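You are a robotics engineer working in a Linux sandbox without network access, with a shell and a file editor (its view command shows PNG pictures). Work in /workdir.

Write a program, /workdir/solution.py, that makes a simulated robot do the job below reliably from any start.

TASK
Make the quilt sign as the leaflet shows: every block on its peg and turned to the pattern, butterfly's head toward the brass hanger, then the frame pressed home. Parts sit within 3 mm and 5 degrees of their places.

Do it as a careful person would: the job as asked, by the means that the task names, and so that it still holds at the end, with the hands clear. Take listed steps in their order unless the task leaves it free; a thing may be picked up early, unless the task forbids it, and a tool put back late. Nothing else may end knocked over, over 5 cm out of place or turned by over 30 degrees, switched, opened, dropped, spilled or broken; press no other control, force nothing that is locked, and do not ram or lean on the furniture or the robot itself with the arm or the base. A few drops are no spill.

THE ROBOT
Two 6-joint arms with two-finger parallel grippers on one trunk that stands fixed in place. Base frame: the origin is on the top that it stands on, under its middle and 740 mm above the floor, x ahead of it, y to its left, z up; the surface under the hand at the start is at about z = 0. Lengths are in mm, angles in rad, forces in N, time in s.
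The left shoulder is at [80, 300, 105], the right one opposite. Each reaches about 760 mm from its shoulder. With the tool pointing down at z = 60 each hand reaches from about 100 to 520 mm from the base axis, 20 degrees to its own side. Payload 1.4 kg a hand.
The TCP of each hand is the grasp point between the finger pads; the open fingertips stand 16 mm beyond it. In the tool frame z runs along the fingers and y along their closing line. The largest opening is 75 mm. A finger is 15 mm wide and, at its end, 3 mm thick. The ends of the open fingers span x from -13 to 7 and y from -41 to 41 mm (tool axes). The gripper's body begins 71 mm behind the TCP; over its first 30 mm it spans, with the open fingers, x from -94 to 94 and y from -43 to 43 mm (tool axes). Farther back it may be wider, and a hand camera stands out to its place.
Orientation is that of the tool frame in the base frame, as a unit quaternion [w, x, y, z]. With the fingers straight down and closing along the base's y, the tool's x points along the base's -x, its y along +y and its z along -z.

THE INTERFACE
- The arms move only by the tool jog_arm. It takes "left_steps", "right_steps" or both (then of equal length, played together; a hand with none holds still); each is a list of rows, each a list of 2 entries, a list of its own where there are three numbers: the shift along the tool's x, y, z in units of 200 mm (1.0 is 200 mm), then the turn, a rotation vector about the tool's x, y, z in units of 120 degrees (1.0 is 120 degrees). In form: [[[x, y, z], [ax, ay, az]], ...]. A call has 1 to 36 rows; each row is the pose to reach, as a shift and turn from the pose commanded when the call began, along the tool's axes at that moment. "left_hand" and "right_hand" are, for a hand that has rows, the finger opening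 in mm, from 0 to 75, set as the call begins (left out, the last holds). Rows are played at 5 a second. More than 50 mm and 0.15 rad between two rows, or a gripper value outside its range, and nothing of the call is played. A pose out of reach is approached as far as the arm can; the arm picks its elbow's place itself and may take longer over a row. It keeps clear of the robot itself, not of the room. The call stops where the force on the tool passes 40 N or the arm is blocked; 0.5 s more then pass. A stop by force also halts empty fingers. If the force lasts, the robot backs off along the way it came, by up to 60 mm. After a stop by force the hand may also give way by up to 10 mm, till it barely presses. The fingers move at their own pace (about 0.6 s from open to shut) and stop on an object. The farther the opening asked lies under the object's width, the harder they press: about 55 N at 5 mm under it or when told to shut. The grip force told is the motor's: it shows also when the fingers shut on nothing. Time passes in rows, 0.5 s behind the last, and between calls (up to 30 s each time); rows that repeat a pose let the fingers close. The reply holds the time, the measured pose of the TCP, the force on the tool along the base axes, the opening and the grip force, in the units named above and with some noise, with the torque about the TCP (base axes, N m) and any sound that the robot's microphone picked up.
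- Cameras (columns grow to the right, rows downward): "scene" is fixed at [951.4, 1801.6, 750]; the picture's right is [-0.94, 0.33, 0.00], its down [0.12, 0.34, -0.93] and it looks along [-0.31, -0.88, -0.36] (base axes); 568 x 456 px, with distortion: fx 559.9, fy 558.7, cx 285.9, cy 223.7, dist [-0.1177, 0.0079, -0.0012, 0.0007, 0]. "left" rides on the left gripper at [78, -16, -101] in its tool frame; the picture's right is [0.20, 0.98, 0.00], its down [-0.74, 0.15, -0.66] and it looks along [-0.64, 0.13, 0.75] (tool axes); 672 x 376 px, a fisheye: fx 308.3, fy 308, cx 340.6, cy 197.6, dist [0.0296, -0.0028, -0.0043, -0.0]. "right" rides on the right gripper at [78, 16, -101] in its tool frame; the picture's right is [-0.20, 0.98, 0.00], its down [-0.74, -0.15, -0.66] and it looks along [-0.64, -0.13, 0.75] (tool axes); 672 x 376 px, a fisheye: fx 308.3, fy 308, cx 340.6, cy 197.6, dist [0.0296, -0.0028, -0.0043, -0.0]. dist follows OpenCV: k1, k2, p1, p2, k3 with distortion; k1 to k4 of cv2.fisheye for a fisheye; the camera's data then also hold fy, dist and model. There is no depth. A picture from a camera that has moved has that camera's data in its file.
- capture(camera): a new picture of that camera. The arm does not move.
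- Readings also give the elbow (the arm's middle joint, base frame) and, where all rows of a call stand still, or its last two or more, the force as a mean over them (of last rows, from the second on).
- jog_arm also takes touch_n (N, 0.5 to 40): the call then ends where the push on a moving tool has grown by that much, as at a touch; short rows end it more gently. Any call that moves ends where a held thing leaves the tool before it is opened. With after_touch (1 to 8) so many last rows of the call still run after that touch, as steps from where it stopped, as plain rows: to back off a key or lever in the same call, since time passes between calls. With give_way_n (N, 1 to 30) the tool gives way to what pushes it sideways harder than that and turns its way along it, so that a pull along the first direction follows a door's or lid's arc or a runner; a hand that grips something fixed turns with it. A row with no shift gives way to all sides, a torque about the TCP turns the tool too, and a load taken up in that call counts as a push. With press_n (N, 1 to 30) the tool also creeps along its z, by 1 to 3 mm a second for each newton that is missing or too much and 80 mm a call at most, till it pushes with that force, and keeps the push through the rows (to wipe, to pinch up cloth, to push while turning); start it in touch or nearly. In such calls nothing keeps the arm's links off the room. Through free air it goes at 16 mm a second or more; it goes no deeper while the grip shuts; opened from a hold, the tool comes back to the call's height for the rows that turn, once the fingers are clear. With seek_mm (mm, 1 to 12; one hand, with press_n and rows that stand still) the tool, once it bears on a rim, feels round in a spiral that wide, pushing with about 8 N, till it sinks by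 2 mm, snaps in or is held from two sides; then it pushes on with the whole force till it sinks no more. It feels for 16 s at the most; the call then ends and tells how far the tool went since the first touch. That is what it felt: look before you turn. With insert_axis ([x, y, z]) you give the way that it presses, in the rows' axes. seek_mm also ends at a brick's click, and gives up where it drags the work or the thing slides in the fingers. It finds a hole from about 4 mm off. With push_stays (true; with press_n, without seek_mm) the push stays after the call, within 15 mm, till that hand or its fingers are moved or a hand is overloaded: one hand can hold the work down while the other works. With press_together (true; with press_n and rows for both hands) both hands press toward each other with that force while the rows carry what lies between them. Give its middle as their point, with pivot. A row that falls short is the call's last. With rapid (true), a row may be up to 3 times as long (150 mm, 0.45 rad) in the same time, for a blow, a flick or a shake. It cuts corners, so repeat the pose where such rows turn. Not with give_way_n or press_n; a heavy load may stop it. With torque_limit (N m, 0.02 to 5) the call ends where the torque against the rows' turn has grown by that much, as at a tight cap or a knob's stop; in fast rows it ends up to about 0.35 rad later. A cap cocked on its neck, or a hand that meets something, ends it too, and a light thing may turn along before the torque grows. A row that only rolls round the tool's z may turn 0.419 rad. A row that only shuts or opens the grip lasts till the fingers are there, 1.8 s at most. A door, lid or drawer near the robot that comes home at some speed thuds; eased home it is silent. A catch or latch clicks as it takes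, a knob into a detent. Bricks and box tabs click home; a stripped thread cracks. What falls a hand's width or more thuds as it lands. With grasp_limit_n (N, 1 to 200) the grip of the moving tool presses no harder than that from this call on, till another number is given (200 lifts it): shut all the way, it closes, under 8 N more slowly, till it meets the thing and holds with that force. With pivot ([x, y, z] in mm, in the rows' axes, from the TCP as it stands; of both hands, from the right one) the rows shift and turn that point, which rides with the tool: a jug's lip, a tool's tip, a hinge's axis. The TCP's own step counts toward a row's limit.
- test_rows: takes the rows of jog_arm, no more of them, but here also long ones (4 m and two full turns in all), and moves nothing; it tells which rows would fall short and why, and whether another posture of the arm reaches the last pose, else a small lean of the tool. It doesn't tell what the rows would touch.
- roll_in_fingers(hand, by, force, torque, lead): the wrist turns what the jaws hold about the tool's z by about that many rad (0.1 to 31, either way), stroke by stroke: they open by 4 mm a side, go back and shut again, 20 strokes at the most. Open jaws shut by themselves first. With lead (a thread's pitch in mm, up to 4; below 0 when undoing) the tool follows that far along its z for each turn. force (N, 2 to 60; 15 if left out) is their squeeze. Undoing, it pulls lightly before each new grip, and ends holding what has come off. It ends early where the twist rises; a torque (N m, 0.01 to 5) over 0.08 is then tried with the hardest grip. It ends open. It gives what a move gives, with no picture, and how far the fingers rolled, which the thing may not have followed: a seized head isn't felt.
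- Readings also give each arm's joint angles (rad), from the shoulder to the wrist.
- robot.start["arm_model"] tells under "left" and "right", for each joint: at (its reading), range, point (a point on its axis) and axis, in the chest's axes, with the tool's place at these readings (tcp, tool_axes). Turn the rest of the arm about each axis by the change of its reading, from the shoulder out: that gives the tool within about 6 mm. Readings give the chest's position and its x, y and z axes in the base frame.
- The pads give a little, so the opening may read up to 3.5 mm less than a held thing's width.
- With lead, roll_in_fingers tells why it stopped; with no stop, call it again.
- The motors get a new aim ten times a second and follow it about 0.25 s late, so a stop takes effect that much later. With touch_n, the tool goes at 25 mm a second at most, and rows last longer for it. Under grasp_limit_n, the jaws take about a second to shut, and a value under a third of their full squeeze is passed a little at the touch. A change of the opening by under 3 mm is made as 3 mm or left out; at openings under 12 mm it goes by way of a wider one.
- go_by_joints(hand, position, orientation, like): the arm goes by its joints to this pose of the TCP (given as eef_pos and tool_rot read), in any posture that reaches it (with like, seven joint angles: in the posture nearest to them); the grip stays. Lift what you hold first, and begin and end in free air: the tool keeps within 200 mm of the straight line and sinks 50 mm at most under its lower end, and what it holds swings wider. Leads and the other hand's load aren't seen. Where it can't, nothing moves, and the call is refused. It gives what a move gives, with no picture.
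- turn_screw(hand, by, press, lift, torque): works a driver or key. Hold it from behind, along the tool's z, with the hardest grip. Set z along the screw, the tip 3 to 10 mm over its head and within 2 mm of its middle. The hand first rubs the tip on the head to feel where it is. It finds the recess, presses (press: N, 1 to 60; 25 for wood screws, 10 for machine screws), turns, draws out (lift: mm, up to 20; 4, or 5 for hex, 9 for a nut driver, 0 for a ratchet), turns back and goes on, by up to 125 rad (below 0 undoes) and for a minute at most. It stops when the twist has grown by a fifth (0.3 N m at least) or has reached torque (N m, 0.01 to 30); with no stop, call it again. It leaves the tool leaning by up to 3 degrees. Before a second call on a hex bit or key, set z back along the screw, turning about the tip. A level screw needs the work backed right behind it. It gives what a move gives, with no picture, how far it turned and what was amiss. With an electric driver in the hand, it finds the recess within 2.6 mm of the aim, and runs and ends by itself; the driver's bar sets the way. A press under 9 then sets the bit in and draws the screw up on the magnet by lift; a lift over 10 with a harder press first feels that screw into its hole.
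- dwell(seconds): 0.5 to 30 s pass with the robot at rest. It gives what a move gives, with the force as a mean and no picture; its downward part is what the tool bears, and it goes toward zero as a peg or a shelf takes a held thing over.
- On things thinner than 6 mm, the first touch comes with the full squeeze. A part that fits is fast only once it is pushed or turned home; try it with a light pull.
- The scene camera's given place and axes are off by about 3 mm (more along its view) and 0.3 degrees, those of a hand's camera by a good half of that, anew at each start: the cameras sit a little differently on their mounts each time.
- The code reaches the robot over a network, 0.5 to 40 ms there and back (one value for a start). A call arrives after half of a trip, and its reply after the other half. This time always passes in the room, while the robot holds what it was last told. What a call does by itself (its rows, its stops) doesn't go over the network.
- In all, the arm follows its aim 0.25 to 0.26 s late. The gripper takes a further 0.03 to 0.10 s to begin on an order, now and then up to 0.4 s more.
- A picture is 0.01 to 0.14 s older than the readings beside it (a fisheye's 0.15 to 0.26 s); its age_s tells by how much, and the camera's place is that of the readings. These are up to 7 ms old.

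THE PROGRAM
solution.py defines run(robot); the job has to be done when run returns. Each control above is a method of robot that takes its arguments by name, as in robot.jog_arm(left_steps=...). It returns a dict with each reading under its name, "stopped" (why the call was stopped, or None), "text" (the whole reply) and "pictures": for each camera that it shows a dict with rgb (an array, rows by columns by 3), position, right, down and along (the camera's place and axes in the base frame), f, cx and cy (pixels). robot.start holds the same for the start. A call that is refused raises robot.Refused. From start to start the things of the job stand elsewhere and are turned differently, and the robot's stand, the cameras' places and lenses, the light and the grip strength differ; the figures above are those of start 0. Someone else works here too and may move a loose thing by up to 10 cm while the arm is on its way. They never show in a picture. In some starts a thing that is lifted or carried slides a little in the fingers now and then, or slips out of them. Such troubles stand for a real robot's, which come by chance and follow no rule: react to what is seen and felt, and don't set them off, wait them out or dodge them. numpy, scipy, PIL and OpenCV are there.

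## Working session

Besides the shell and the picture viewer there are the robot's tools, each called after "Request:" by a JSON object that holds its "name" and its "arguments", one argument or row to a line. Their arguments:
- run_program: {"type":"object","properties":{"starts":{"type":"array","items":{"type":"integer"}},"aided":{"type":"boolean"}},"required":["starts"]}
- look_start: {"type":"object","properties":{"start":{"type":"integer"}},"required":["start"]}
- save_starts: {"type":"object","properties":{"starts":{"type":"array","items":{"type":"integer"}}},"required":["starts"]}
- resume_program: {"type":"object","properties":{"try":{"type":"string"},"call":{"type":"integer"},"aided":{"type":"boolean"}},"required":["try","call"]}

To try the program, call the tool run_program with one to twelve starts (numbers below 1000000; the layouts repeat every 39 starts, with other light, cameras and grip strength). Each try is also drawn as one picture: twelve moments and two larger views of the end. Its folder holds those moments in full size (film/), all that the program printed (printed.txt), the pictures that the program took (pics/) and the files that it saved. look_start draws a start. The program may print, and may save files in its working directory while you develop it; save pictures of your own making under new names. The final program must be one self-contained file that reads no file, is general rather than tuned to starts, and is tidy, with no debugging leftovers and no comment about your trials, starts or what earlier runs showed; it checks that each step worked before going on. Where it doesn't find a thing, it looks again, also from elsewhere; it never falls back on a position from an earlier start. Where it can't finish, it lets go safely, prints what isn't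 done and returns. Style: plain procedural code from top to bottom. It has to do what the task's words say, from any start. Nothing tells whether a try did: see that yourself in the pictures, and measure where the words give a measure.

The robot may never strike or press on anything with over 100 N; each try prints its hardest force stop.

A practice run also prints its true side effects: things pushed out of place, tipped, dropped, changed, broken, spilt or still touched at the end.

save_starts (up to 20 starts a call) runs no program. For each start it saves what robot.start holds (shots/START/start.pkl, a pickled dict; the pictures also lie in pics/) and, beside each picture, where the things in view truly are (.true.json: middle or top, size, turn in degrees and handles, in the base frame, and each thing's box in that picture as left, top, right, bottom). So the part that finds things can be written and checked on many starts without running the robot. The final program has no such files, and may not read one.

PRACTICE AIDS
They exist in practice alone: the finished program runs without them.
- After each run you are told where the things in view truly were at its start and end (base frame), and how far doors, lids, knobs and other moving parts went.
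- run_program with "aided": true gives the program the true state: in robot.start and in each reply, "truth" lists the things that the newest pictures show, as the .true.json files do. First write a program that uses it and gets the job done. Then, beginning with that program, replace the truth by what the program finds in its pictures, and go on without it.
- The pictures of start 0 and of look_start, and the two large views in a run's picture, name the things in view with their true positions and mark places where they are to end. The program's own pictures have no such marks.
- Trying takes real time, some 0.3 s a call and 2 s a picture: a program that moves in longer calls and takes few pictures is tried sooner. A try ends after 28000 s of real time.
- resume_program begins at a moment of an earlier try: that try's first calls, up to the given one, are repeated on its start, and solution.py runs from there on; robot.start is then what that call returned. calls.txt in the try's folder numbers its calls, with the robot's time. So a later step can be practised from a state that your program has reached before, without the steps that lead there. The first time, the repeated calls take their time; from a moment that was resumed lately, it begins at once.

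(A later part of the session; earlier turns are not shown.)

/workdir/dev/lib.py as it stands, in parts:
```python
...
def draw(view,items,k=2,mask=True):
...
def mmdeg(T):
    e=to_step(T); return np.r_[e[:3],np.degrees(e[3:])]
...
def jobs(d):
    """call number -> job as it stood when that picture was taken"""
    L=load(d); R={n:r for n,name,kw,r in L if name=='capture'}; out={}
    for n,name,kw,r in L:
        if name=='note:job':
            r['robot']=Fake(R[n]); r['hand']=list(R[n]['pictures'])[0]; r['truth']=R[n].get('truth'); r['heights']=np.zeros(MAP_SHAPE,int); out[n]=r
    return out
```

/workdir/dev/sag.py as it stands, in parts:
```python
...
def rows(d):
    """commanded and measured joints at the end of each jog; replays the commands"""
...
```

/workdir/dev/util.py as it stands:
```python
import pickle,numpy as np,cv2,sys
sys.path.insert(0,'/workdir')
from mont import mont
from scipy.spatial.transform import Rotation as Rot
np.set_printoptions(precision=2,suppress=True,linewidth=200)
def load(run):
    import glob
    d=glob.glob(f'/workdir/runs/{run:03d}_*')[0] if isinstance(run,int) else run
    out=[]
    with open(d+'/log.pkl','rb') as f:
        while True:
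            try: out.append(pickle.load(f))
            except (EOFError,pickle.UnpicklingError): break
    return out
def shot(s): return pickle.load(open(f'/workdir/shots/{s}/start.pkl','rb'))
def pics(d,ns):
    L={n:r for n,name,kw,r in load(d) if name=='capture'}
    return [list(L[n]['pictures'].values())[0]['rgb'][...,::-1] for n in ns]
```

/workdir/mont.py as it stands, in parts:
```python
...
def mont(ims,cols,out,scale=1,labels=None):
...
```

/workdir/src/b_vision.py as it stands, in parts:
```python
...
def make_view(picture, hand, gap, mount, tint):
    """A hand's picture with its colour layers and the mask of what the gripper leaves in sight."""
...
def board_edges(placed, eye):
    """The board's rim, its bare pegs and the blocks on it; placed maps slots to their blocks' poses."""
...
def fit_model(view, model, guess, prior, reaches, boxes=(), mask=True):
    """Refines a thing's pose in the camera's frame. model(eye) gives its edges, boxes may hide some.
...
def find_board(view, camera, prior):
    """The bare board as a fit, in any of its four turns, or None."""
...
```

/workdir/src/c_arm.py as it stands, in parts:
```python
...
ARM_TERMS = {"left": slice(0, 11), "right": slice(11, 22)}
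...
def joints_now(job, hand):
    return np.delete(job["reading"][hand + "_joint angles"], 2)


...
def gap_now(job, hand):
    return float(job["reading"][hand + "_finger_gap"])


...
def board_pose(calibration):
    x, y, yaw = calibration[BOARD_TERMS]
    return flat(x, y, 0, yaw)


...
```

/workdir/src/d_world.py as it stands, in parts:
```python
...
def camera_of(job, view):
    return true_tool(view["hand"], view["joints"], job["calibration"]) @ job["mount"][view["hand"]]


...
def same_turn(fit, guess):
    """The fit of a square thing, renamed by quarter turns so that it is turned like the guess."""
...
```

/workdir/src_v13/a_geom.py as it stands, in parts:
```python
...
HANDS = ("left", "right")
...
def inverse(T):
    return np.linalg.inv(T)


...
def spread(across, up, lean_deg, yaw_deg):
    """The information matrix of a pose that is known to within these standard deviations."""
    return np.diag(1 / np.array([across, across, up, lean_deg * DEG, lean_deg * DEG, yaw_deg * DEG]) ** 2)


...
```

```bash
cd /workdir && python3 dev/dig.py 016
```

```text
== 016_start14

19 (-1,1) |19 bl l20> c8 469,-2: pp f47  f72  |38 bl r0 c1 124,-76:  f72  |47 bl r0 c5 46,-127: p f47 aL3 f57 k
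64 (0,1) |64 re r0 c1 386,-274: p f47  STOP73 LOST@73 f72  |76 re r0 c1 400,-265: p f47 aL6 f57 k
93 (1,1) |93 gr r0 c3 476,-125: p f47 aL7 f57 k
110 (-1,0) |110 re r0 c1 150,17: p f47 aL2 f57 k
127 (0,0) |127 bu r0 c1 323,55: p f47 aL7 f57 k
145 (1,0) |145 re r0 c1 376,-349: p f47 aL7 f57 k
162 (-1,-1) |162 gr l0 c1 200,122: p f47 aL2 f57 k
180 (0,-1) |180 re l10 c4 309,135: p f47 aL10L8 f57 k
199 (1,-1) |199 bl l30> c8 458,172: pp f47  f72  |218 bl r0 c1 251,98: p f47 aL7 f57 k
236 allkkkkkkkkkkk
240 frame |240 fr r38> c11 652,-76:  M244+ |244 fr r38>~ c12 669,-73:  f44  |252 fr r38> c14 656,-75: p f22  GRIP?262  f44  |269 fr r0 c2 552,-300: p f22 aL6 f36  fr0.97 PRESS@288 snap@297 fr0.96
== 016_start16

19 (-1,1) |19 bl l10 c6 192,244: p f47 aaL6 f57 k
39 (0,1) |39 re r0 c1 295,78:  CAUGHT@41 |45 re r0 c1 285,70: p f47 aL7 f57 k
63 (1,1) |63 gr r0 c1 458,-309: p f47 aL8 f57 k
80 (-1,0) |80 re r0 c1 139,84: p f47 aL8 f57 k
97 (0,0) |97 bu l0 c2 378,148: p f47 aL7 f57 k
115 (1,0) |115 re r0 c1 366,-428: p f47 aL7 f57 k
133 (-1,-1) |133 gr l0 c1 298,222: pp f47 aL0 f57 k
153 (0,-1) |153 re r20> c7 553,-403: pp f47  f72  |173 re r0 c1 450,-300: p f47 aL7 f57 k PUSH@190 f72 k
197 (1,-1) |197 bl l30> c8 107,-34: p f47  f72  |213 bl r0 c1 251,99:  CAUGHT@215 |219 bl r0 c1 249,103: pp f47 aL7 f57 k
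238 allkkkkkkkkkk
242 frame |242 fr r0 c4 600,-31:  CAUGHT@243 |247 fr r30 c6 611,-28:  M251- |253 fr r30 c6 604,-29:  f44  |261 fr r20 c7 604,-27:  M265- |268 fr r30 c6 602,-34:  CAUGHT@270 M274+ |274 fr r30~ c6 617,-21:  RESYNC@275 STOP278 f44  |281 fr r30 c9 611,-26:  f44  M294- |296 fr r0 c7 603,-28:  RESYNC@297 STOP300 f44  RESYNC@304 |306 fr r20 c7 604,-30:  CAUGHT@307 f44  |313 fr r30 c7 601,-25:  RESYNC@314 STOP317 f44  STOP319 |320 fr l30 c8 609,-24:  RESYNC@321 RESYNC@323p f21  GRIP?331  f44  |335 fr r20 c6 600,-32:  RESYNC@337
== 016_start17

19 (-1,1) |19 bl l0 c1 286,381: p f47 aL2 f57 k
37 (0,1) |37 re l0 c1 357,432: p f47 aL8 f57 k
54 (1,1) |54 gr l0 c1 176,75: pp f47 aL6 f57 k
73 (-1,0) |73 re l0 c1 319,-23: pp f47 aL1 f57 k
92 (0,0) |92 bu l0 c1 483,329: p f47 aL5 f57 k PUSH@109 f72 k
116 (1,0) |116 re l0 c1 250,-87: p f47 aL2 f57 k
133 (-1,-1) |133 gr l0 c3 498,471: p f47 aL8 f57 k
151 (0,-1) |151 re l38> c12 625,521: pp f47  f72  |171 re l0 c1 501,401: p f47 aL6 f57 k
188 (1,-1) |188 bl l20> c6 579,305: p f47  f72  |203 bl l0 c1 502,348: p f47 aL6 f57 k
221 allkkkkkkkkkkk
225 frame |225 fr l30 c8 587,1: p f21 aL9 f36  fr0.94 PRESS@245 snap@253 fr0.9
== 016_start18

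19 (-1,1) |19 bl l0 c1 507,259: p f47 aL3 f57 k
37 (0,1) |37 re l0 c1 136,-8:  |39 re l0 c1 106,26: p f47 aL7 f57 k PUSH@56 f72 k
63 (1,1) |63 gr l0 c1 221,5: pp f47 aL6 f57 k
83 (-1,0) |83 re l0 c1 417,318: p f47 aL8 f57 k
100 (0,0) |100 bu l0 c1 384,419: p f47 aL5 f57 k
117 (1,0) |117 re l0 c1 121,-70: p f47 aL7 f57 k PUSH@134 f72 k
141 (-1,-1) |141 gr l0 c1 439,221: p f47 aL1 f57 k
158 (0,-1) |158 re l10 c5 476,69: pp f47 aL9L9aL8 f57 k
187 (1,-1) |187 bl r38> c10 593,18: pppp f48  f72  |215 bl l0 c1 152,3:  |218 bl r0 c3 128,27:  |221 bl l0 c1 150,-3:  |224 bl r0 c3 127,28:  |227 bl l0 c1 149,-2:  |230 bl r0 c3 126,28:  |233 bl l0 c1 149,-2:  |236 bl r0 c3 127,28:  |239 bl l0 c1 148,-1:  |242 bl r0 c3 126,29:  |245 bl l0 c1 148,-1: 
== 016_start2

19 (-1,1) |19 bl l0 c1 284,346: pp f47 aL1 f57 k
39 (0,1) |39 re l0 c1 435,235: p f47 aL7 f57 k
56 (1,1) |56 gr l0 c1 406,346: p f47 aL8 f57 k
73 (-1,0) |73 re l0 c1 212,-85: pp f47 aL6 f57 k
92 (0,0) |92 bu l0 c2 507,392: pp f47 aL4 f57 k
111 (1,0) |111 re r0 c1 99,116: p f47 aL7 f57 k PUSH@129 f72 k PUSH@136 f72 k M145+k
146 (-1,-1) |146 gr r0> c6 298,-170: p f47  f72  |161 gr l0 c1 227,-74: p f47 aL2 f57 k
180 (0,-1) |180 re l0 c2 517,169: p f47 aL7 f57 k
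200 (1,-1) |200 bl l30> c7 589,221: pp f47  f72  |218 bl l0 c1 475,274: pp f47 aL6 f57 k
238 allkkkkkkkkkkkk
244 frame |244 fr l0 c1 472,-46: p f22 aL8 f36  fr0.9 PRESS@263 snap@271 fr0.94
== 016_start8

19 (-1,1) |19 bl l0> c6 436,203: pp f47  f72  |37 bl r0 c1 177,47: pp f47 aL3 f57 k
59 (0,1) |59 re r0 c1 405,-10: p f47 aL1 f57 k
77 (1,1) |77 gr r0 c1 368,-478: p f47 aL7 f57 k
95 (-1,0) |95 re r0 c1 294,69: p f47 aL1 f57 k
113 (0,0) |113 bu r30> c7 80,-57: p f47  f72  |128 bu r0 c1 126,28: p f47 aL7 f57 k
145 (1,0) |145 re r0 c1 342,-374: pp f47 aL7 f57 k
164 (-1,-1) |164 gr l0> c6 164,198: p f47  f72  |180 gr r0 c1 224,49: pp f47 aL1 f57 k
200 (0,-1) |200 re r30> c7 613,-349: ppp f47  f72  |224 re r0 c2 528,-325: p f47 aL6 f57 k
243 (1,-1) |243 bl l0> c6 465,95: pp f47  f72  |264 bl r0 c1 325,49: pp f47 aL5 f57 k
284 allkkkkkkkkkkk
288 frame |288 fr r0 c2 610,-156: p f21 aaL8 f36  fr0.96 PRESS@309 snap@318 fr0.93
```

```bash
cd /workdir && awk '($1>=36 && $1<=46) || ($1>=212 && $1<=220) || ($1>=241 && $1<=282)' runs/016_start16/notes.txt | cut -c1-230
```

```text
36  grip 1.0 51 1.0 True [0.1 -0. 0. -0. -0.2 0.2]
36  board left 0.99 124 True [-0.9 1.2 -0. -0.1 -0. 0.2]
36  lowered (-1, 1) 1.5 [0.6 -0.6 5.6] [-0.4 -0.4 0. ]
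37 fingers l t 70.7 tip [352.6 -53.3 35.4] err [0. 0. 0.] 0.0 F [-0.4, 1.1, -0.1] gap 57.0 
38 rise l t 73.0 tip [352.7 -54.1 106.1] err [0.1 -0.9 5.7] 1.0 F [-3.6, 5.3, -3.2] gap 57.0 
39  board left 0.98 197 True [-0.1 -0. -0.4 -0.1 0.1 -0.1]
39  check (-1, 1) [((0.98), 65, (1.0), ([0.1, -0.4, -0.4, 0.4, 0.7, 0.1])), ((0.98), 65, (1.0), ([0. , -0.3, -0.3, 0.4, 0.7, 0. ]))]
39 SLOT (0, 1)
39 PLAN red right True 0.8 [295.3 77.5] [351.7 -101.2] 0.0 False
39  way cost 4.0
40 travel l t 78.7 tip [206. 441.6 139.9] err [4.6 0.2 -0.1] 1.0 F [3.3, 1.0, 1.8] gap 75.0 
40  way cost 3.5
41 travel r t 82.5 tip [314.1 110.6 75.1] err [18.8 33.1 4.1] 9.3 F [-7.7, -12.2, -6.5] gap 72.0 
41 CAUGHT
43  board right 0.93 101 True [0. 1.4 1.3 -0.4 0.2 -0. ]
43  way cost 3.4
44 travel r t 90.7 tip [292. 69.5 105.8] err [-3.4 -8. 0.8] 0.9 F [-2.9, -4.2, -1.1] gap 75.0 
45  board right 1.0 55 True [-3.3 0.5 -0.8 0.3 1.7 0.5]
45 PLAN red right True 1.1 [285.2 70.5] [351.6 -100.6] 0.0 False
45  way cost 2.3
46 travel r t 95.2 tip [284.1 71.1 73.3] err [-1.1 0.6 2.3] 1.0 F [-1.5, -1.9, -0.8] gap 72.0 
212 rise l t 481.9 tip [252. 98.3 71.7] err [-0.9 1.1 -4.1] 0.4 F [0.4, 0.5, -1.4] gap 72.2 
213  board left 0.95 270 True [0.5 -0.7 0.3 -0. 0.2 -0.2]
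213 PLAN blue right True 1.0 [250.7 99.1] [255.2 -149.2] 0.0 False
213  way cost 2.6
214 travel l t 485.9 tip [197.1 442.8 138.5] err [-4.4 1.4 -1.5] 0.7 F [-1.8, -2.8, -2.1] gap 75.0 
214  way cost 4.6
215 travel r t 491.1 tip [259.6 115.8 69.2] err [8.9 16.8 -1.8] 4.6 F [-4.9, -10.8, -6.2] gap 72.0 
215 CAUGHT
217  board right 0.0 0 False [-0. 0. 0. 0. -0. -0.]
217  way cost 4.6
218 travel r t 501.7 tip [254.3 96.9 106. ] err [3.6 -2.2 1. ] 1.3 F [-1.4, -5.5, -1.8] gap 75.0 
219  board right 0.0 0 False [0. 0. 0. -0. -0. -0.]
219 PLAN blue right True 1.3 [248.9 103.1] [255.2 -149.2] 0.0 False
219  way cost 2.5
220 travel r t 506.5 tip [246.1 106. 73.8] err [-2.9 2.9 2.8] 1.2 F [-2.6, -3.9, -1.1] gap 72.0 
241 travel r t 552.4 tip [306.1 -101.4 103.4] err [2. -1.3 -1.6] 0.9 F [2.5, 2.0, 0.3] gap 74.9 
242  board right 0.81 243 True [-1.3 1.2 0.7 0.4 0.3 0.4]
242  check (1, -1) [((0.99), 52, (1.0), ([0.4, 0.1, -0.4, 0.4, 0.7, 1.1])), ((0.99), 52, (1.0), ([0.3, 0.1, -0.3, 0.4, 0.7, 1.1]))]
242 DUMP blocks [('frame', ([600.2, -30.8])), ('red', ([372.2, -133.1])), ('blue', ([364.3, -44.8]))]
242 SLOT frame
242 PLAN frame right True 3.7 [600.2 -30.8] [304.1 -100.1] 0.0 False
242  way cost 1.4
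243 travel r t 555.4 tip [524.3 -57.2 83.3] err [20.3 17.7 7.3] 7.2 F [-11.9, -8.2, -6.8] gap 43.8 
243 CAUGHT
245  board right 0.21 43 False [-1.2 -2.4 -5.6 -4.1 -3.1 0.2]
245  way cost 2.8
246 travel r t 562.8 tip [600.4 -27.9 109.8] err [0.2 2.9 4.8] 0.8 F [-10.4, -5.6, -4.7] gap 74.9 
247  board right 0.0 0 False [0. 0. 0. 0. -0. -0.]
247 PLAN frame right True 5.6 [610.8 -28.3] [304.1 -100.1] 29.999999999999993 False
247  way cost 0.6
248 travel r t 565.6 tip [559.5 31.7 87.7] err [5.5 -0.2 11.7] 2.1 F [-10.3, -7.5, -4.2] gap 43.8 
249  board right 0.0 0 False [0. 0. -0. -0. -0. 0.]
249  way cost 0.8
250 travel r t 567.6 tip [560.7 -69.3 78.9] err [-4.1 -2.4 -26.1] 4.2 F [10.8, 4.5, 1.9] gap 74.9 
251  board right 0.0 0 False [0. 0. 0. 0. 0. 0.]
251  MISSING frame 0 []
251  way cost 0.9
252 travel r t 570.4 tip [550.7 -28.6 108.7] err [-0. -0.3 3.7] 0.7 F [-4.3, -3.7, -1.9] gap 74.9 
253  board right 0.0 0 False [0. 0. 0. -0. 0. 0.]
253 PLAN frame right True 6.2 [604.2 -29.2] [304.1 -100.1] 29.999999999999993 False
253  way cost 1.0
254 travel r t 574.0 tip [534.9 17.9 82.8] err [2.9 0.8 6.8] 1.5 F [0.1, 0.5, 0.5] gap 43.8 
255  board right 0.0 0 False [0. 0. 0. -0. -0. -0.]
256 move r t 578.4 tip [529.6 16.8 49.3] err [-1.9 -0.7 -0.7] 0.4 F [-2.5, -3.1, -1.4] gap 43.8 
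257 move r t 582.3 tip [532.8 17.7 19.2] err [1.4 0.1 1.2] 0.5 F [0.8, -0.2, 0.3] gap 43.8 
258  board right 0.0 0 False [0. 0. 0. 0. 0. -0.]
259 fingers r t 584.2 tip [532.8 17.7 19.2] err [0. 0. 0.] 0.0 F [0.5, -0.2, 0.1] gap 43.8 
260 rise r t 586.6 tip [534.2 19. 93.4] err [1.4 1.3 9.2] 1.4 F [-4.8, -2.4, -2.1] gap 43.8 
261  board right 0.0 0 False [0. 0. 0. 0. -0. -0.]
261 PLAN frame right True 6.8 [604.2 -27.3] [304.1 -100.1] 19.999999999999993 False
261  way cost 0.3
262 travel r t 589.1 tip [514.6 3. 83. ] err [1.9 0.7 7. ] 1.7 F [-10.7, -8.3, -4.5] gap 43.8 
263  board right 0.0 0 False [0. 0. 0. -0. -0. -0.]
263  way cost 0.7
264 travel r t 591.3 tip [554.9 -67.5 91. ] err [-3.4 -1.6 -14. ] 3.1 F [9.7, 4.0, 2.3] gap 74.9 
265  board right 0.0 0 False [0. 0. 0. 0. 0. 0.]
265  MISSING frame 0 []
265  way cost 4.0
266 travel r t 596.1 tip [203. -440.7 136.6] err [1.6 0.7 -3.4] 1.0 F [0.1, 2.1, -1.7] gap 74.9 
266  way cost 4.1
267 travel l t 600.6 tip [559.5 11.7 109.9] err [1.2 0.4 4.9] 1.0 F [-7.9, 4.0, -2.8] gap 75.0 
268  board left 0.0 0 False [0. 0. 0. -0. 0. 0.]
268 PLAN frame right True 5.7 [601.8 -33.8] [304.1 -100.1] 29.999999999999993 False
268  way cost 4.1
269 travel l t 606.1 tip [206.8 443.7 137. ] err [5.3 2.3 -3. ] 1.1 F [2.0, 0.6, 1.7] gap 75.0 
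269  way cost 3.9
270 travel r t 610.3 tip [549.4 -76.7 87.3] err [14.9 12.2 11.3] 6.2 F [-11.1, -8.1, -5.0] gap 43.8 
270 CAUGHT
272  board right 0.0 0 False [0. -0. 0. -0. -0. 0.]
272  way cost 4.5
273 travel r t 619.3 tip [604.4 -34.3 112.3] err [2.7 -0.5 7.3] 1.0 F [-11.1, -6.4, -4.9] gap 74.9 
274  board right 0.0 0 False [0. 0. 0. -0. 0. -0.]
274  MISSING frame 2 [((0.89), 117, ([616.7, -21.1, 24.2, 0.8, -3.5, 40.4]))]
274 PLAN frame right True 5.6 [616.7 -21.1] [304.1 -100.1] 29.999999999999993 True
274  way cost 1.2
275 travel r t 622.8 tip [556. 33.4 107.7] err [-2.4 -4.6 8.2] 1.2 F [-9.5, -7.1, -4.1] gap 43.8 
275 RESYNC
277  board right 0.0 0 False [0. 0. 0. 0. 0. 0.]
278 move r t 625.5 tip [546.7 31.3 25.8] err [-17.9 -14.3 -44.8] 7.7 F [7.6, 5.2, -0.7] gap 43.8 STOP stopped in row 5 (right hand): the force on the tool passed its limit at 40 N (the readings are from after the stop); the comman
279 fingers r t 626.9 tip [550.2 34.5 34. ] err [0. 0. 0.] 0.0 F [7.8, 5.5, 2.4] gap 43.8 ['stops so far: 1, the hardest at 40 N']
280 rise r t 629.6 tip [527.1 18.8 110. ] err [-23.1 -15.8 11. ] 2.2 F [5.1, 3.1, 1.5] gap 43.8 ['stops so far: 1, the hardest at 40 N']
281  board right 0.0 0 False [0. 0. 0. -0. 0. 0.]
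281 PLAN frame right True 8.7 [610.7 -25.9] [304.1 -100.1] 29.999999999999993 False
281  way cost 1.3
282 travel r t 633.3 tip [623.1 -120.8 91.4] err [2.1 1.5 15.4] 2.4 F [4.4, 1.5, 2.1] gap 43.8 ['stops so far: 1, the hardest at 40 N']
```

View /workdir/runs/016_start16/film.png

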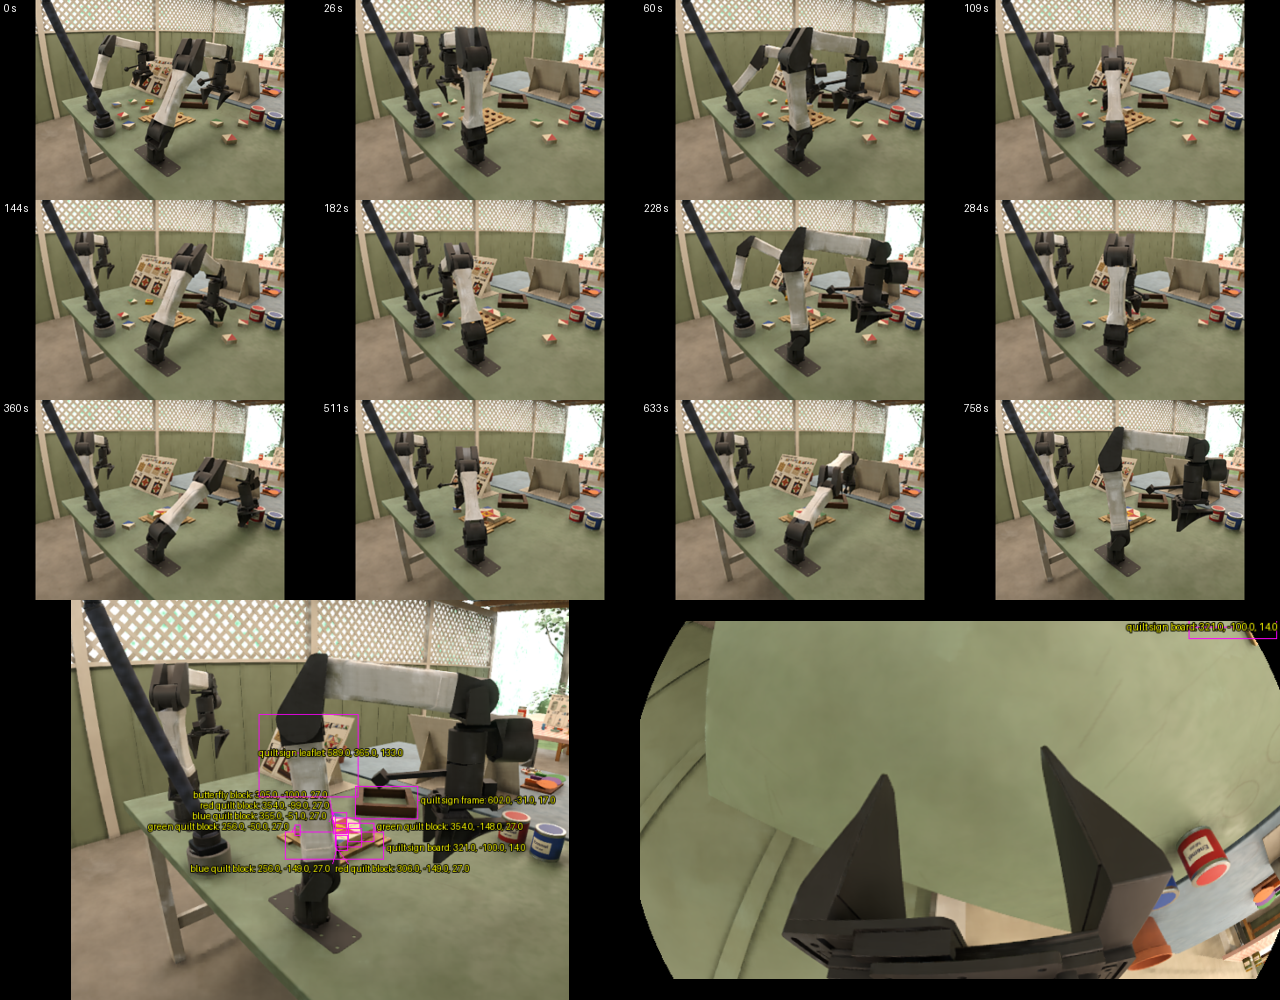

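```bash
cd /workdir/dev && cat > q1.py <<'E'
from sag import *
R=rows('/workdir/runs/016_start16')
for r in R:
    if r['n'] in (41,215,243,250,264,270,275,297,307):
        print(r['n'],r['h'],'err',r['q']-r['cmd'],'F',r['F']); print(r['Q'][-7:].T[1:4])
import glob
print('--- all travels: last q2 step vs error')
A=[]
for d in glob.glob('/workdir/runs/01[36]_*'):
    for r in rows(d):
        Q=r['Q']
        if len(Q)>4 and np.allclose(Q[-1],Q[-3],atol=1e-4) and not r['shake']:
            A.append((Q[-1,2],abs(np.diff(Q[-6:,1:4],axis=0)).max(),abs(r['q']-r['cmd']).max()))
A=np.array(A)
for lo,hi in ((0,.08),(.08,.12),(.12,.16),(.16,.2),(.2,.25),(.25,.3),(.3,1)):
    m=(A[:,1]>=lo)&(A[:,1]<hi)
    if m.any(): print(lo,m.sum(),np.percentile(A[m,2],[50,90,100]).round(3)*1000)
E
python3 q1.py
```

```text
41 right err [ 0.   -0.02  0.   -0.15 -0.   -0.  ] F [-7.7, -12.2, -6.5]
[[0.42 0.47 0.52 0.68 0.94 0.94 0.94]
 [1.41 1.35 1.29 1.04 0.59 0.59 0.59]
 [1.22 1.23 1.23 1.33 1.52 1.52 1.52]]
215 right err [-0.   -0.01  0.02 -0.09 -0.   -0.  ] F [-4.9, -10.8, -6.2]
[[0.2  0.34 0.49 0.66 0.91 0.91 0.91]
 [1.73 1.55 1.33 1.06 0.64 0.64 0.64]
 [1.12 1.16 1.22 1.32 1.5  1.5  1.5 ]]
243 right err [ 0.01 -0.04  0.05 -0.14  0.    0.01] F [-11.9, -8.2, -6.8]
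[[0.33 0.46 0.59 0.73 0.89 0.89 0.89]
 [1.46 1.31 1.13 0.92 0.66 0.66 0.66]
 [1.25 1.28 1.33 1.4  1.5  1.5  1.5 ]]
250 right err [ 0.    0.06 -0.02  0.03  0.01  0.01] F [10.8, 4.5, 1.9]
[[0.85 0.71 0.57 0.57 0.57]
 [0.76 0.99 1.19 1.19 1.19]
 [0.87 0.75 0.64 0.64 0.64]]
264 right err [ 0.    0.04 -0.03  0.04  0.01  0.01] F [9.7, 4.0, 2.3]
[[0.82 0.68 0.55 0.55 0.55]
 [0.78 1.01 1.23 1.23 1.23]
 [1.01 0.81 0.63 0.63 0.63]]
270 right err [ 0.   -0.06  0.08 -0.13 -0.01 -0.  ] F [-11.1, -8.1, -5.0]
[[0.47 0.52 0.56 0.74 0.98 0.98 0.98]
 [1.24 1.19 1.13 0.89 0.5  0.5  0.5 ]
 [1.27 1.27 1.27 1.34 1.47 1.47 1.47]]
275 right err [-0.   -0.06  0.09 -0.04  0.01  0.01] F [-9.5, -7.1, -4.1]
[[0.9  0.89 0.87 0.88 0.97 0.97 0.97]
 [0.48 0.5  0.51 0.52 0.48 0.48 0.48]
 [1.01 1.04 1.06 1.06 1.01 1.01 1.01]]
297 right err [-0.   -0.05  0.02 -0.16  0.01  0.  ] F [-6.1, -5.3, -5.0]
[[0.86 0.87 0.88 0.89 0.91 0.91 0.91]
 [0.71 0.69 0.67 0.65 0.63 0.63 0.63]
 [1.36 1.4  1.44 1.47 1.52 1.52 1.52]]
307 right err [-0.   -0.04  0.05 -0.23 -0.   -0.01] F [-10.6, -8.3, -7.3]
[[0.84 0.87 0.91 0.94 0.97 0.97 0.97]
 [0.71 0.66 0.6  0.54 0.49 0.49 0.49]
 [1.25 1.32 1.39 1.46 1.52 1.52 1.52]]
--- all travels: last q2 step vs error
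0 768 [ 15.  23. 229.]
0.08 67 [17. 26. 92.]
0.12 17 [19. 43. 86.]
0.16 7 [18. 25. 27.]
0.2 9 [30. 43. 55.]
0.25 4 [ 23. 103. 136.]
0.3 18 [ 35. 148. 397.]
```

```bash
cd /workdir && awk '($1<=20) || ($1>=186 && $1<=225)' runs/016_start18/notes.txt | grep -v "way cost" | cut -c1-200 | head -90
```

```text
3 travel l t 3.8 tip [245.1 404.8 152.7] err [3.2 -0.2 -2.3] 0.3 F [1.9, 1.4, 2.4] gap 75.0 
5 travel l t 6.4 tip [269.8 282.5 153.8] err [0.6 0.8 -1.2] 0.5 F [1.2, 1.6, -0.7] gap 75.0 
6  board left 0.98 152 True [0. 0. 0.9 -0.4 -0.4 0. ]
7 travel l t 8.8 tip [222. 165.9 153. ] err [1.1 0.9 -2. ] 0.5 F [-1.1, 1.2, -2.9] gap 75.0 
8  board left 0.99 169 True [2. -2. 1. -0. -0.6 -0. ]
9 travel l t 11.4 tip [114.2 98.8 153.3] err [-0.1 1.7 -1.7] 0.3 F [0.6, 2.1, -0.6] gap 75.0 
10  board left 0.99 181 True [0.6 -1.2 -0.1 -0.3 -0.7 -0. ]
11 travel l t 16.1 tip [201.3 441.5 140.8] err [-0.1 0.1 0.8] 0.6 F [2.7, 2.0, 2.2] gap 75.0 
12 travel r t 17.9 tip [242.8 -403.2 154. ] err [0.9 1.8 -1. ] 0.6 F [1.6, 0.2, 0.0] gap 75.0 
13  board right 0.0 0 False [0. 0. 0. 0. 0. -0.]
14 travel r t 20.1 tip [266.3 -281.3 153.2] err [-2.9 0.4 -1.8] 0.8 F [-0.3, -0.2, -0.9] gap 75.0 
15  board right 0.4 30 False [-2.8 6.3 1. -0.4 -1.8 -0. ]
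16 travel r t 22.7 tip [223.2 -165.4 154.7] err [2.4 -0.4 -0.3] 0.9 F [1.2, 1.4, 1.4] gap 75.0 
17  board right 0.4 31 False [-3.8 3.2 -1.8 -0.4 0.3 -2.1]
18 travel r t 25.0 tip [116.9 -98.1 155.3] err [2.5 -0.9 0.3] 0.4 F [0.8, 2.6, 1.4] gap 75.0 
19  board right 0.7 109 True [-5.9 -37.8 1.8 -0.3 0.2 -1.6]
19 DUMP survey [('butterfly', ([385.9, 418.3])), ('red', ([417.5, 320.1])), ('green', ([495.9, 215. ])), ('blue', ([506.6, 259.3])), ('green', ([258.1, -5.6])), ('red', ([136.2, -8.4])), ('red', ([148
19 SLOT (-1, 1)
19 PLAN blue left True 0.9 [506.6 259.3] [344.6 141.3] 0.0 False
20 travel r t 29.6 tip [251. -352.3 141.5] err [-2.2 -0.5 1.5] 0.8 F [0.6, 1.8, -0.6] gap 75.0 
186 rise l t 396.7 tip [238. 186.7 96.6] err [-1. -0.4 -4.1] 0.5 F [0.1, 1.2, -2.0] gap 57.1 
187  board left 0.84 239 True [0.5 1.4 0.9 0. -0.7 -0.2]
187  check (0, -1) [((0.96), 60, (1.0), ([0.5, -0.3, -0.4, -0.2, -1.5, 0.4])), ((0.66), 39, (0.99), ([0.6, 0.2, 5.1, -3.5, 3.3, 0.6]))]
187 SLOT (1, -1)
187 PLAN blue right False 10.5 [593.2 18.3] [150. 0.] 38.00000000000001 False
188 travel l t 400.5 tip [200.7 442.3 136.7] err [-0.7 0.9 -3.3] 0.7 F [-1.3, -1.8, -2.4] gap 75.0 
189 travel r t 404.6 tip [593.8 17.4 70.7] err [0.6 -0.9 2.7] 0.7 F [-9.7, -5.5, -2.6] gap 72.0 
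190  board right 0.0 0 False [0. 0. 0. 0. -0. -0.]
191 move r t 408.7 tip [611.7 33.7 33.9] err [0.2 -0. 1.9] 0.2 F [3.8, 2.0, 0.7] gap 72.0 
192 move r t 412.4 tip [610.8 34.7 9.4] err [-0.7 0.9 -0.6] 0.2 F [0.9, 0.4, 0.8] gap 72.0 
193  board right 0.0 0 False [0. -0. -0. -0. 0. -0.]
193  pregrasp [2.7 1.8] [613.4 34.2 1.3]
194 move r t 416.4 tip [612.8 32.2 8.8] err [-0.6 -2. -2.5] 0.5 F [-4.1, -3.2, -1.4] gap 72.0 
195 move r t 419.9 tip [615.2 35.3 20.5] err [1.8 1.1 9.2] 0.9 F [-1.0, -2.1, 0.7] gap 72.0 
196 move r t 423.4 tip [613.2 35.1 14.5] err [-0.2 0.9 3.2] 0.1 F [0.4, -0.1, 0.4] gap 72.0 
197  board right 0.0 0 False [-0. 0. 0. -0. -0. 0.]
197  pregrasp [0.4 2. ] [613.5 35.4 2.5]
198 move r t 427.2 tip [613.2 34.7 9.4] err [-0.3 -0.8 -3. ] 0.5 F [3.3, 2.0, 1.3] gap 72.0 
199 move r t 430.8 tip [613.8 34.9 8.5] err [0.3 -0.5 -4. ] 0.1 F [5.6, 3.1, 1.5] gap 72.0 
200 move r t 434.3 tip [614.8 36.6 16.4] err [1.4 1.2 4. ] 0.5 F [1.6, 0.8, 0.7] gap 72.0 
201  board right 0.0 0 False [-0. -0. -0. -0. -0. -0.]
201  pregrasp [1.9 4.9] [613.7 35.1 1.5]
202 move r t 438.3 tip [615.5 36.2 8.6] err [1.8 1.2 -2.9] 0.3 F [6.7, 2.9, 1.2] gap 72.0 
203 move r t 441.8 tip [614.8 35.8 9.2] err [1.1 0.8 -2.3] 0.2 F [5.0, 2.2, 1.3] gap 72.0 
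204 move r t 445.3 tip [612.9 35. 11.1] err [-0.7 -0.1 -0.4] 0.3 F [2.9, 1.2, 1.0] gap 72.0 
205  board right 0.0 0 False [0. 0. 0. -0. -0. 0.]
205  pregrasp [0.9 1.7] [612.7 34.1 2.8]
206 fingers r t 447.3 tip [611.8 33.9 8.6] err [0. 0. 0.] 0.0 F [-2.0, -1.5, -0.1] gap 47.5 
207 rise r t 449.0 tip [601.3 27.6 33.1] err [-10.6 -6.4 -9.5] 1.0 F [-4.9, -2.5, -2.1] gap 47.5 
208  grip 0.9 40 1.0 True [-2.5 -2.3 3.1 -3.3 0.4 1.7]
208  board right 0.0 0 False [-0. -0. 0. 0. -0. 0.]
209 travel r t 455.8 tip [149.9 -1.9 42.8] err [-0.5 1.1 3.8] 0.4 F [0.4, -0.6, 1.6] gap 47.5 
210  grip 0.88 39 1.0 True [0.7 1.3 0.3 1.7 -0. -3.5]
210  board right 0.29 47 False [-2.6 2. -2.1 1. 0.1 4. ]
211 move r t 459.7 tip [149.7 -3.8 14.9] err [-0.1 -1.9 -0.7] 0.3 F [0.1, -2.2, -0.5] gap 47.5 
212 move r t 463.7 tip [150.4 2. 8.9] err [0.5 3.9 4.3] 1.2 F [0.8, -0.7, -0.4] gap 47.5 
213 fingers r t 465.2 tip [154. -0.4 9.7] err [0. 0. 0.] 0.0 F [0.0, -1.2, 0.6] gap 72.5 
214 rise r t 467.8 tip [154.6 -1.4 69.6] err [0.6 -1. -5.1] 0.5 F [1.4, 0.5, -2.3] gap 72.5 
215  board right 0.3 78 False [-2.9 -0.6 -1.6 -1.8 -0.6 -3. ]
215 PLAN blue left True 0.9 [151.8 2.7] [205.1 152.8] 0.0 False
216 travel r t 472.0 tip [252.3 -352.6 137.8] err [-0.9 -0.8 -2.2] 0.8 F [-1.9, 2.0, -2.5] gap 72.5 
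217 travel l t 475.8 tip [153.9 1.8 71. ] err [2.1 -0.9 0. ] 0.7 F [-1.1, 3.6, -0.6] gap 72.0 
218  board left 0.89 294 True [1.8 0. 0.4 -0.2 -0.1 0.1]
218 PLAN blue right True 3.1 [127.9 26.7] [205. 152.9] 0.0 False
219 travel l t 480.3 tip [202.3 442.9 138.1] err [0.9 1.5 -1.9] 0.7 F [-1.1, -1.7, -2.3] gap 75.0 
220 travel r t 484.2 tip [126.9 24.3 73.9] err [-1. -2.5 2.9] 0.4 F [-0.4, -4.6, -1.2] gap 72.5 
221  board right 0.29 38 False [3.4 4.9 2.7 -0.5 0.4 0.9]
221 PLAN blue left True 1.0 [149.8 -2.8] [204.5 153.5] 0.0 False
222 travel r t 488.6 tip [255.1 -354.8 139.1] err [1.9 -3.1 -0.9] 0.6 F [2.0, -0.1, 2.3] gap 72.5 
223 travel l t 492.7 tip [151.4 -1.2 70.4] err [1.6 1.5 -0.6] 0.7 F [-1.2, 2.8, -1.8] gap 72.0 
224  board left 0.87 302 True [1. -0.2 0. -0.4 -0.1 0. ]
224 PLAN blue right True 3.1 [126.8 28.2] [204.5 153.5] 0.0 False
225 travel l t 497.3 tip [200.4 440.6 136.3] err [-1. -0.8 -3.7] 0.4 F [0.5, -0.2, -1.5] gap 75.0 
```

```bash
cd /workdir/dev && cat > q1.py <<'E'
from sag import *
import glob
for d in sorted(glob.glob('/workdir/runs/01[36]_*')):
    R=rows(d); L=load(d); J=[r for n,name,kw,r in L if name=='note:job'][-1]
    for h in HANDS:
        S=[r for r in R if r['h']==h and r['cmd'][3]>1.36]
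        if not S: continue
        print(d[-11:],h,'offs',np.degrees(J['calibration'][ARM_TERMS[h]][:6]).round(1),'max q3',max(r['q'][3] for r in S))
        bad=[r for r in S if r['q'][3]-r['cmd'][3]<-0.04]
        for r in bad[:14]: print('    ',r['n'],'cmd',r['cmd'],'q3',r['q'][3],'sum',round(r['q'][1:4].sum()-np.pi,2))
        ok=[r for r in S if r['q'][3]-r['cmd'][3]>-0.02]; ok.sort(key=lambda r:-r['q'][3])
        for r in ok[:2]: print('  ok',r['n'],'cmd',r['cmd'],'q3',r['q'][3])
s=shot(0); print(s['arm_model']['right'])
E
python3 q1.py
```

```text
/013_start0 left offs [ 0.1  0.2  0.9 -4.1  0.4 -2.2] max q3 1.524
  ok 9 cmd [ 1.25 -0.06  1.71  1.54  1.56 -0.02] q3 1.524
  ok 7 cmd [ 0.66 -0.02  1.68  1.54  1.56 -0.04] q3 1.52
/013_start0 right offs [ 0.7  0.4 -0.   1.1  2.1  0.9] max q3 1.508
  ok 586 cmd [ 1.24  0.61  0.96  1.51  1.53 -1.11] q3 1.508
  ok 628 cmd [0.9  0.65 0.95 1.52 1.52 0.38] q3 1.508
/013_start1 left offs [-0.1  0.9  0.4 -4.1 -1.9 -1.2] max q3 1.525
  ok 9 cmd [ 1.26 -0.02  1.67  1.53  1.6  -0.03] q3 1.525
  ok 7 cmd [ 0.68 -0.    1.65  1.54  1.61 -0.02] q3 1.524
/013_start1 right offs [-0.1  0.3  1.1 -1.9 -1.6  1.4] max q3 1.518
     498 cmd [0.92 0.94 0.54 1.5  1.6  0.11] q3 1.393 sum -0.44
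     500 cmd [0.92 0.9  0.66 1.42 1.6  0.11] q3 1.251 sum -0.48
     502 cmd [0.86 0.82 0.52 1.42 2.06 0.06] q3 1.368 sum -0.39
  ok 487 cmd [0.39 0.85 0.73 1.52 1.75 1.21] q3 1.518
  ok 18 cmd [ 1.29 -0.06  1.7   1.52  1.58 -0.03] q3 1.51
/013_start4 left offs [-0.5  0.8  0.7  1.1 -1.8  0.4] max q3 1.511
  ok 218 cmd [ 1.04  0.73  0.84  1.52  1.58 -0.55] q3 1.511
  ok 5 cmd [ 0.11 -0.07  1.71  1.49  1.6   0.02] q3 1.501
/013_start4 right offs [ 0.3  0.5  0.4 -0.5  0.8 -2.2] max q3 1.513
  ok 18 cmd [ 1.29 -0.07  1.71  1.51  1.55  0.02] q3 1.513
  ok 16 cmd [ 0.68 -0.06  1.7   1.51  1.55 -0.02] q3 1.508
/013_start7 left offs [ 0.3  1.1  0.9  0.2 -0.3  0.9] max q3 1.513
  ok 124 cmd [0.05 0.86 0.76 1.51 1.58 1.91] q3 1.513
  ok 218 cmd [-0.15  0.85  0.74  1.53  1.56  1.41] q3 1.511
/013_start7 right offs [ 0.1  0.5 -0.7  1.5  0.2  1.4] max q3 1.501
  ok 12 cmd [-0.52 -0.06  1.7   1.5   1.57 -0.  ] q3 1.501
  ok 14 cmd [ 0.09 -0.06  1.7   1.5   1.57  0.  ] q3 1.499
016_start14 left offs [ 0.1  0.6  0.7 -2.7  0.4 -0.7] max q3 1.522
  ok 9 cmd [ 1.27 -0.05  1.69  1.54  1.56 -0.04] q3 1.522
  ok 7 cmd [ 0.67 -0.04  1.69  1.53  1.56 -0.02] q3 1.517
016_start14 right offs [-0.6  0.4  0.1 -3.5 -3.7  1.1] max q3 1.527
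  ok 14 cmd [0.11 0.01 1.65 1.54 1.61 0.02] q3 1.527
  ok 16 cmd [ 0.69  0.01  1.64  1.54  1.63 -0.01] q3 1.525
016_start16 left offs [-0.2  0.4  0.1 -1.8 -0.1 -5.9] max q3 1.518
  ok 9 cmd [ 1.28 -0.05  1.7   1.53  1.57 -0.03] q3 1.518
  ok 7 cmd [ 0.68 -0.04  1.69  1.52  1.58 -0.01] q3 1.511
016_start16 right offs [-0.4  0.5  1.5  4.5 -1.7 -3.3] max q3 1.506
     41 cmd [1.04 0.94 0.59 1.52 1.57 0.2 ] q3 1.375 sum -0.26
     215 cmd [1.16 0.91 0.64 1.5  1.57 0.15] q3 1.414 sum -0.17
     243 cmd [ 0.58  0.89  0.66  1.5   1.58 -1.66] q3 1.363 sum -0.22
     270 cmd [0.55 0.98 0.5  1.47 2.09 1.45] q3 1.349 sum -0.29
     297 cmd [ 0.63  0.91  0.63  1.52  1.57 -1.59] q3 1.354 sum -0.28
     302 cmd [ 0.64  0.94  0.51  1.37  1.58 -1.59] q3 1.262 sum -0.44
     307 cmd [0.54 0.97 0.49 1.52 1.92 1.44] q3 1.293 sum -0.37
     310 cmd [0.54 1.03 0.49 1.46 1.92 1.44] q3 1.295 sum -0.31
     311 cmd [0.54 1.03 0.49 1.46 1.92 1.44] q3 1.295 sum -0.31
     312 cmd [0.54 0.87 0.54 1.43 1.92 1.45] q3 1.34 sum -0.38
     314 cmd [0.62 0.97 0.52 1.5  2.11 1.52] q3 1.349 sum -0.28
     337 cmd [0.49 0.97 0.49 1.5  1.93 1.4 ] q3 1.354 sum -0.34
  ok 12 cmd [-0.52 -0.06  1.7   1.5   1.57  0.  ] q3 1.506
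  ok 14 cmd [ 0.1  -0.13  1.74  1.46  1.58  0.02] q3 1.475
016_start17 left offs [-0.4  0.9  0.5  1.2 -4.1 -2.3] max q3 1.497
  ok 117 cmd [1.07 0.86 0.73 1.51 1.62 0.72] q3 1.497
  ok 3 cmd [-0.52 -0.06  1.7   1.5   1.57 -0.  ] q3 1.494
016_start17 right offs [-0.8  0.6  0.2  3.3 -2.2  1.5] max q3 1.506
  ok 12 cmd [-0.52 -0.06  1.7   1.5   1.57 -0.  ] q3 1.506
  ok 14 cmd [ 0.09 -0.06  1.7   1.5   1.57 -0.  ] q3 1.506
016_start18 left offs [ 3.7  0.5  0.7 -0.6 -2.  -0.8] max q3 1.503
  ok 21 cmd [ 0.17  0.84  0.8   1.51  1.6  -0.98] q3 1.503
  ok 9 cmd [ 1.31 -0.04  1.68  1.51  1.6   0.02] q3 1.501
016_start18 right offs [ 0.8 -0.1 -0.3  2.9  2.5  2.6] max q3 1.504
  ok 12 cmd [-0.52 -0.06  1.7   1.5   1.57  0.  ] q3 1.504
  ok 14 cmd [ 0.09 -0.06  1.7   1.5   1.57  0.  ] q3 1.503
/016_start2 left offs [0.5 0.5 0.3 0.3 1.9 0. ] max q3 1.508
  ok 5 cmd [ 0.07 -0.06  1.69  1.52  1.55 -0.01] q3 1.508
  ok 7 cmd [ 0.69 -0.08  1.71  1.5   1.54 -0.01] q3 1.504
/016_start2 right offs [ 0.6  0.1 -0.7  0.9  1.6  2.3] max q3 1.513
  ok 142 cmd [ 1.23  0.56  1.04  1.52  1.55 -1.6 ] q3 1.513
  ok 12 cmd [-0.52 -0.06  1.7   1.5   1.57  0.  ] q3 1.504
/016_start8 left offs [-0.4  0.5  0.1 -1.3 -1.6 -2.2] max q3 1.513
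  ok 7 cmd [ 0.7  -0.03  1.68  1.52  1.6  -0.  ] q3 1.513
  ok 9 cmd [ 1.29 -0.04  1.68  1.52  1.59 -0.02] q3 1.508
/016_start8 right offs [-0.3  0.9  0.5  2.5 -1.7  5.2] max q3 1.511
     289 cmd [0.25 0.86 0.73 1.5  1.59 1.8 ] q3 1.45 sum -0.13
  ok 12 cmd [-0.52 -0.06  1.7   1.5   1.57 -0.  ] q3 1.511
  ok 60 cmd [ 0.8   0.86  0.73  1.49  1.58 -0.92] q3 1.482
{'at': [0.00855, 0.45239, 0.0, 1.28753, 1.42, 1.56085, 0.01257], 'range': [[-2.58309, 3.01942], [-1.53589, 2.05949], [0.0, 0.0], [0.03491, 3.05433], [-1.53589, 1.53589], [0.03491, 3.10669], [-2.05949, 2.05949]], 'point': [[60.0, -300.0, -40.9], [80.0, -299.8, 0.0], [80.0, -299.8, 0.0], [195.4, -298.8, 237.5], [447.0, -296.7, 255.4], [485.1, -296.4, 180.7], [445.0, -296.4, 146.1]], 'axis': [[0.0, 0.0, 1.0], [-0.0086, 1.0, 0.0], [0.0, 0.0, 0.0], [-0.0086, 1.0, 0.0], [-0.0086, 1.0, 0.0], [-0.9998, -0.0086, 0.0183], [-0.0184, 0.0098, -0.9998]], 'slides': [False, False, False, False, False, False, False], 'tcp': [398.6, -294.9, 16.0], 'tool_axes': [[-0.9998, 0.004, 0.0184], [0.0042, 0.9999, 0.0098], [-0.0184, 0.0098, -0.9998]]}
```

```bash
cd /workdir/dev && cat > t_bd.py <<'E'
from lib import *
ims=[];lab=[]
for a in sys.argv[1:]:
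    d,ns=a.split(':'); J=jobs('/workdir/runs/'+d)
    for n in map(int,ns.split(',')):
        job=J[n]; h=job['hand']; v=make_view(job['robot'].r['pictures'][h],h,gap_now(job,h),job['mount'][h],job['tint'][h]); v.update(hand=h,joints=joints_now(job,h)); cam=camera_of(job,v)
        guess=inverse(cam)@board_pose(job['calibration']); model=lambda eye:board_edges(job['placed'],eye)
        f=fit_model(v,model,guess,spread(5,4,1.5,2),(6,4,2.5,1.2,0.7)); g=find_board(v,cam,spread(20,15,4,10))
        print(d,n,round(f['share'],2),f['count'],mmdeg(inverse(guess)@f['pose']),g and (round(g['share'],2),g['count'],round(g['match'],2),mmdeg(inverse(guess)@same_turn(g,guess)['pose'])))
        ims.append(draw(v,[(guess,model)],2,False)); lab.append(f'{d[4:]}:{n}')
mont(ims,2,'/workdir/v/a.png',0.7,lab)
E
python3 t_bd.py 016_start18:15,17,19,221
```

```text
016_start18 15 0.4 30 [-2.83  6.27  0.97 -0.36 -1.81 -0.03] None
016_start18 17 0.4 31 [-3.78  3.22 -1.82 -0.41  0.3  -2.14] None
016_start18 19 0.38 57 [-5.08  0.48  1.16 -1.73  0.27 -0.14] (np.float64(0.7), 109, np.float32(0.21), array([ -5.9 , -37.83,   1.84,  -0.26,   0.19,  -1.65]))
016_start18 221 0.29 38 [ 3.36  4.94  2.72 -0.5   0.36  0.86] None
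```

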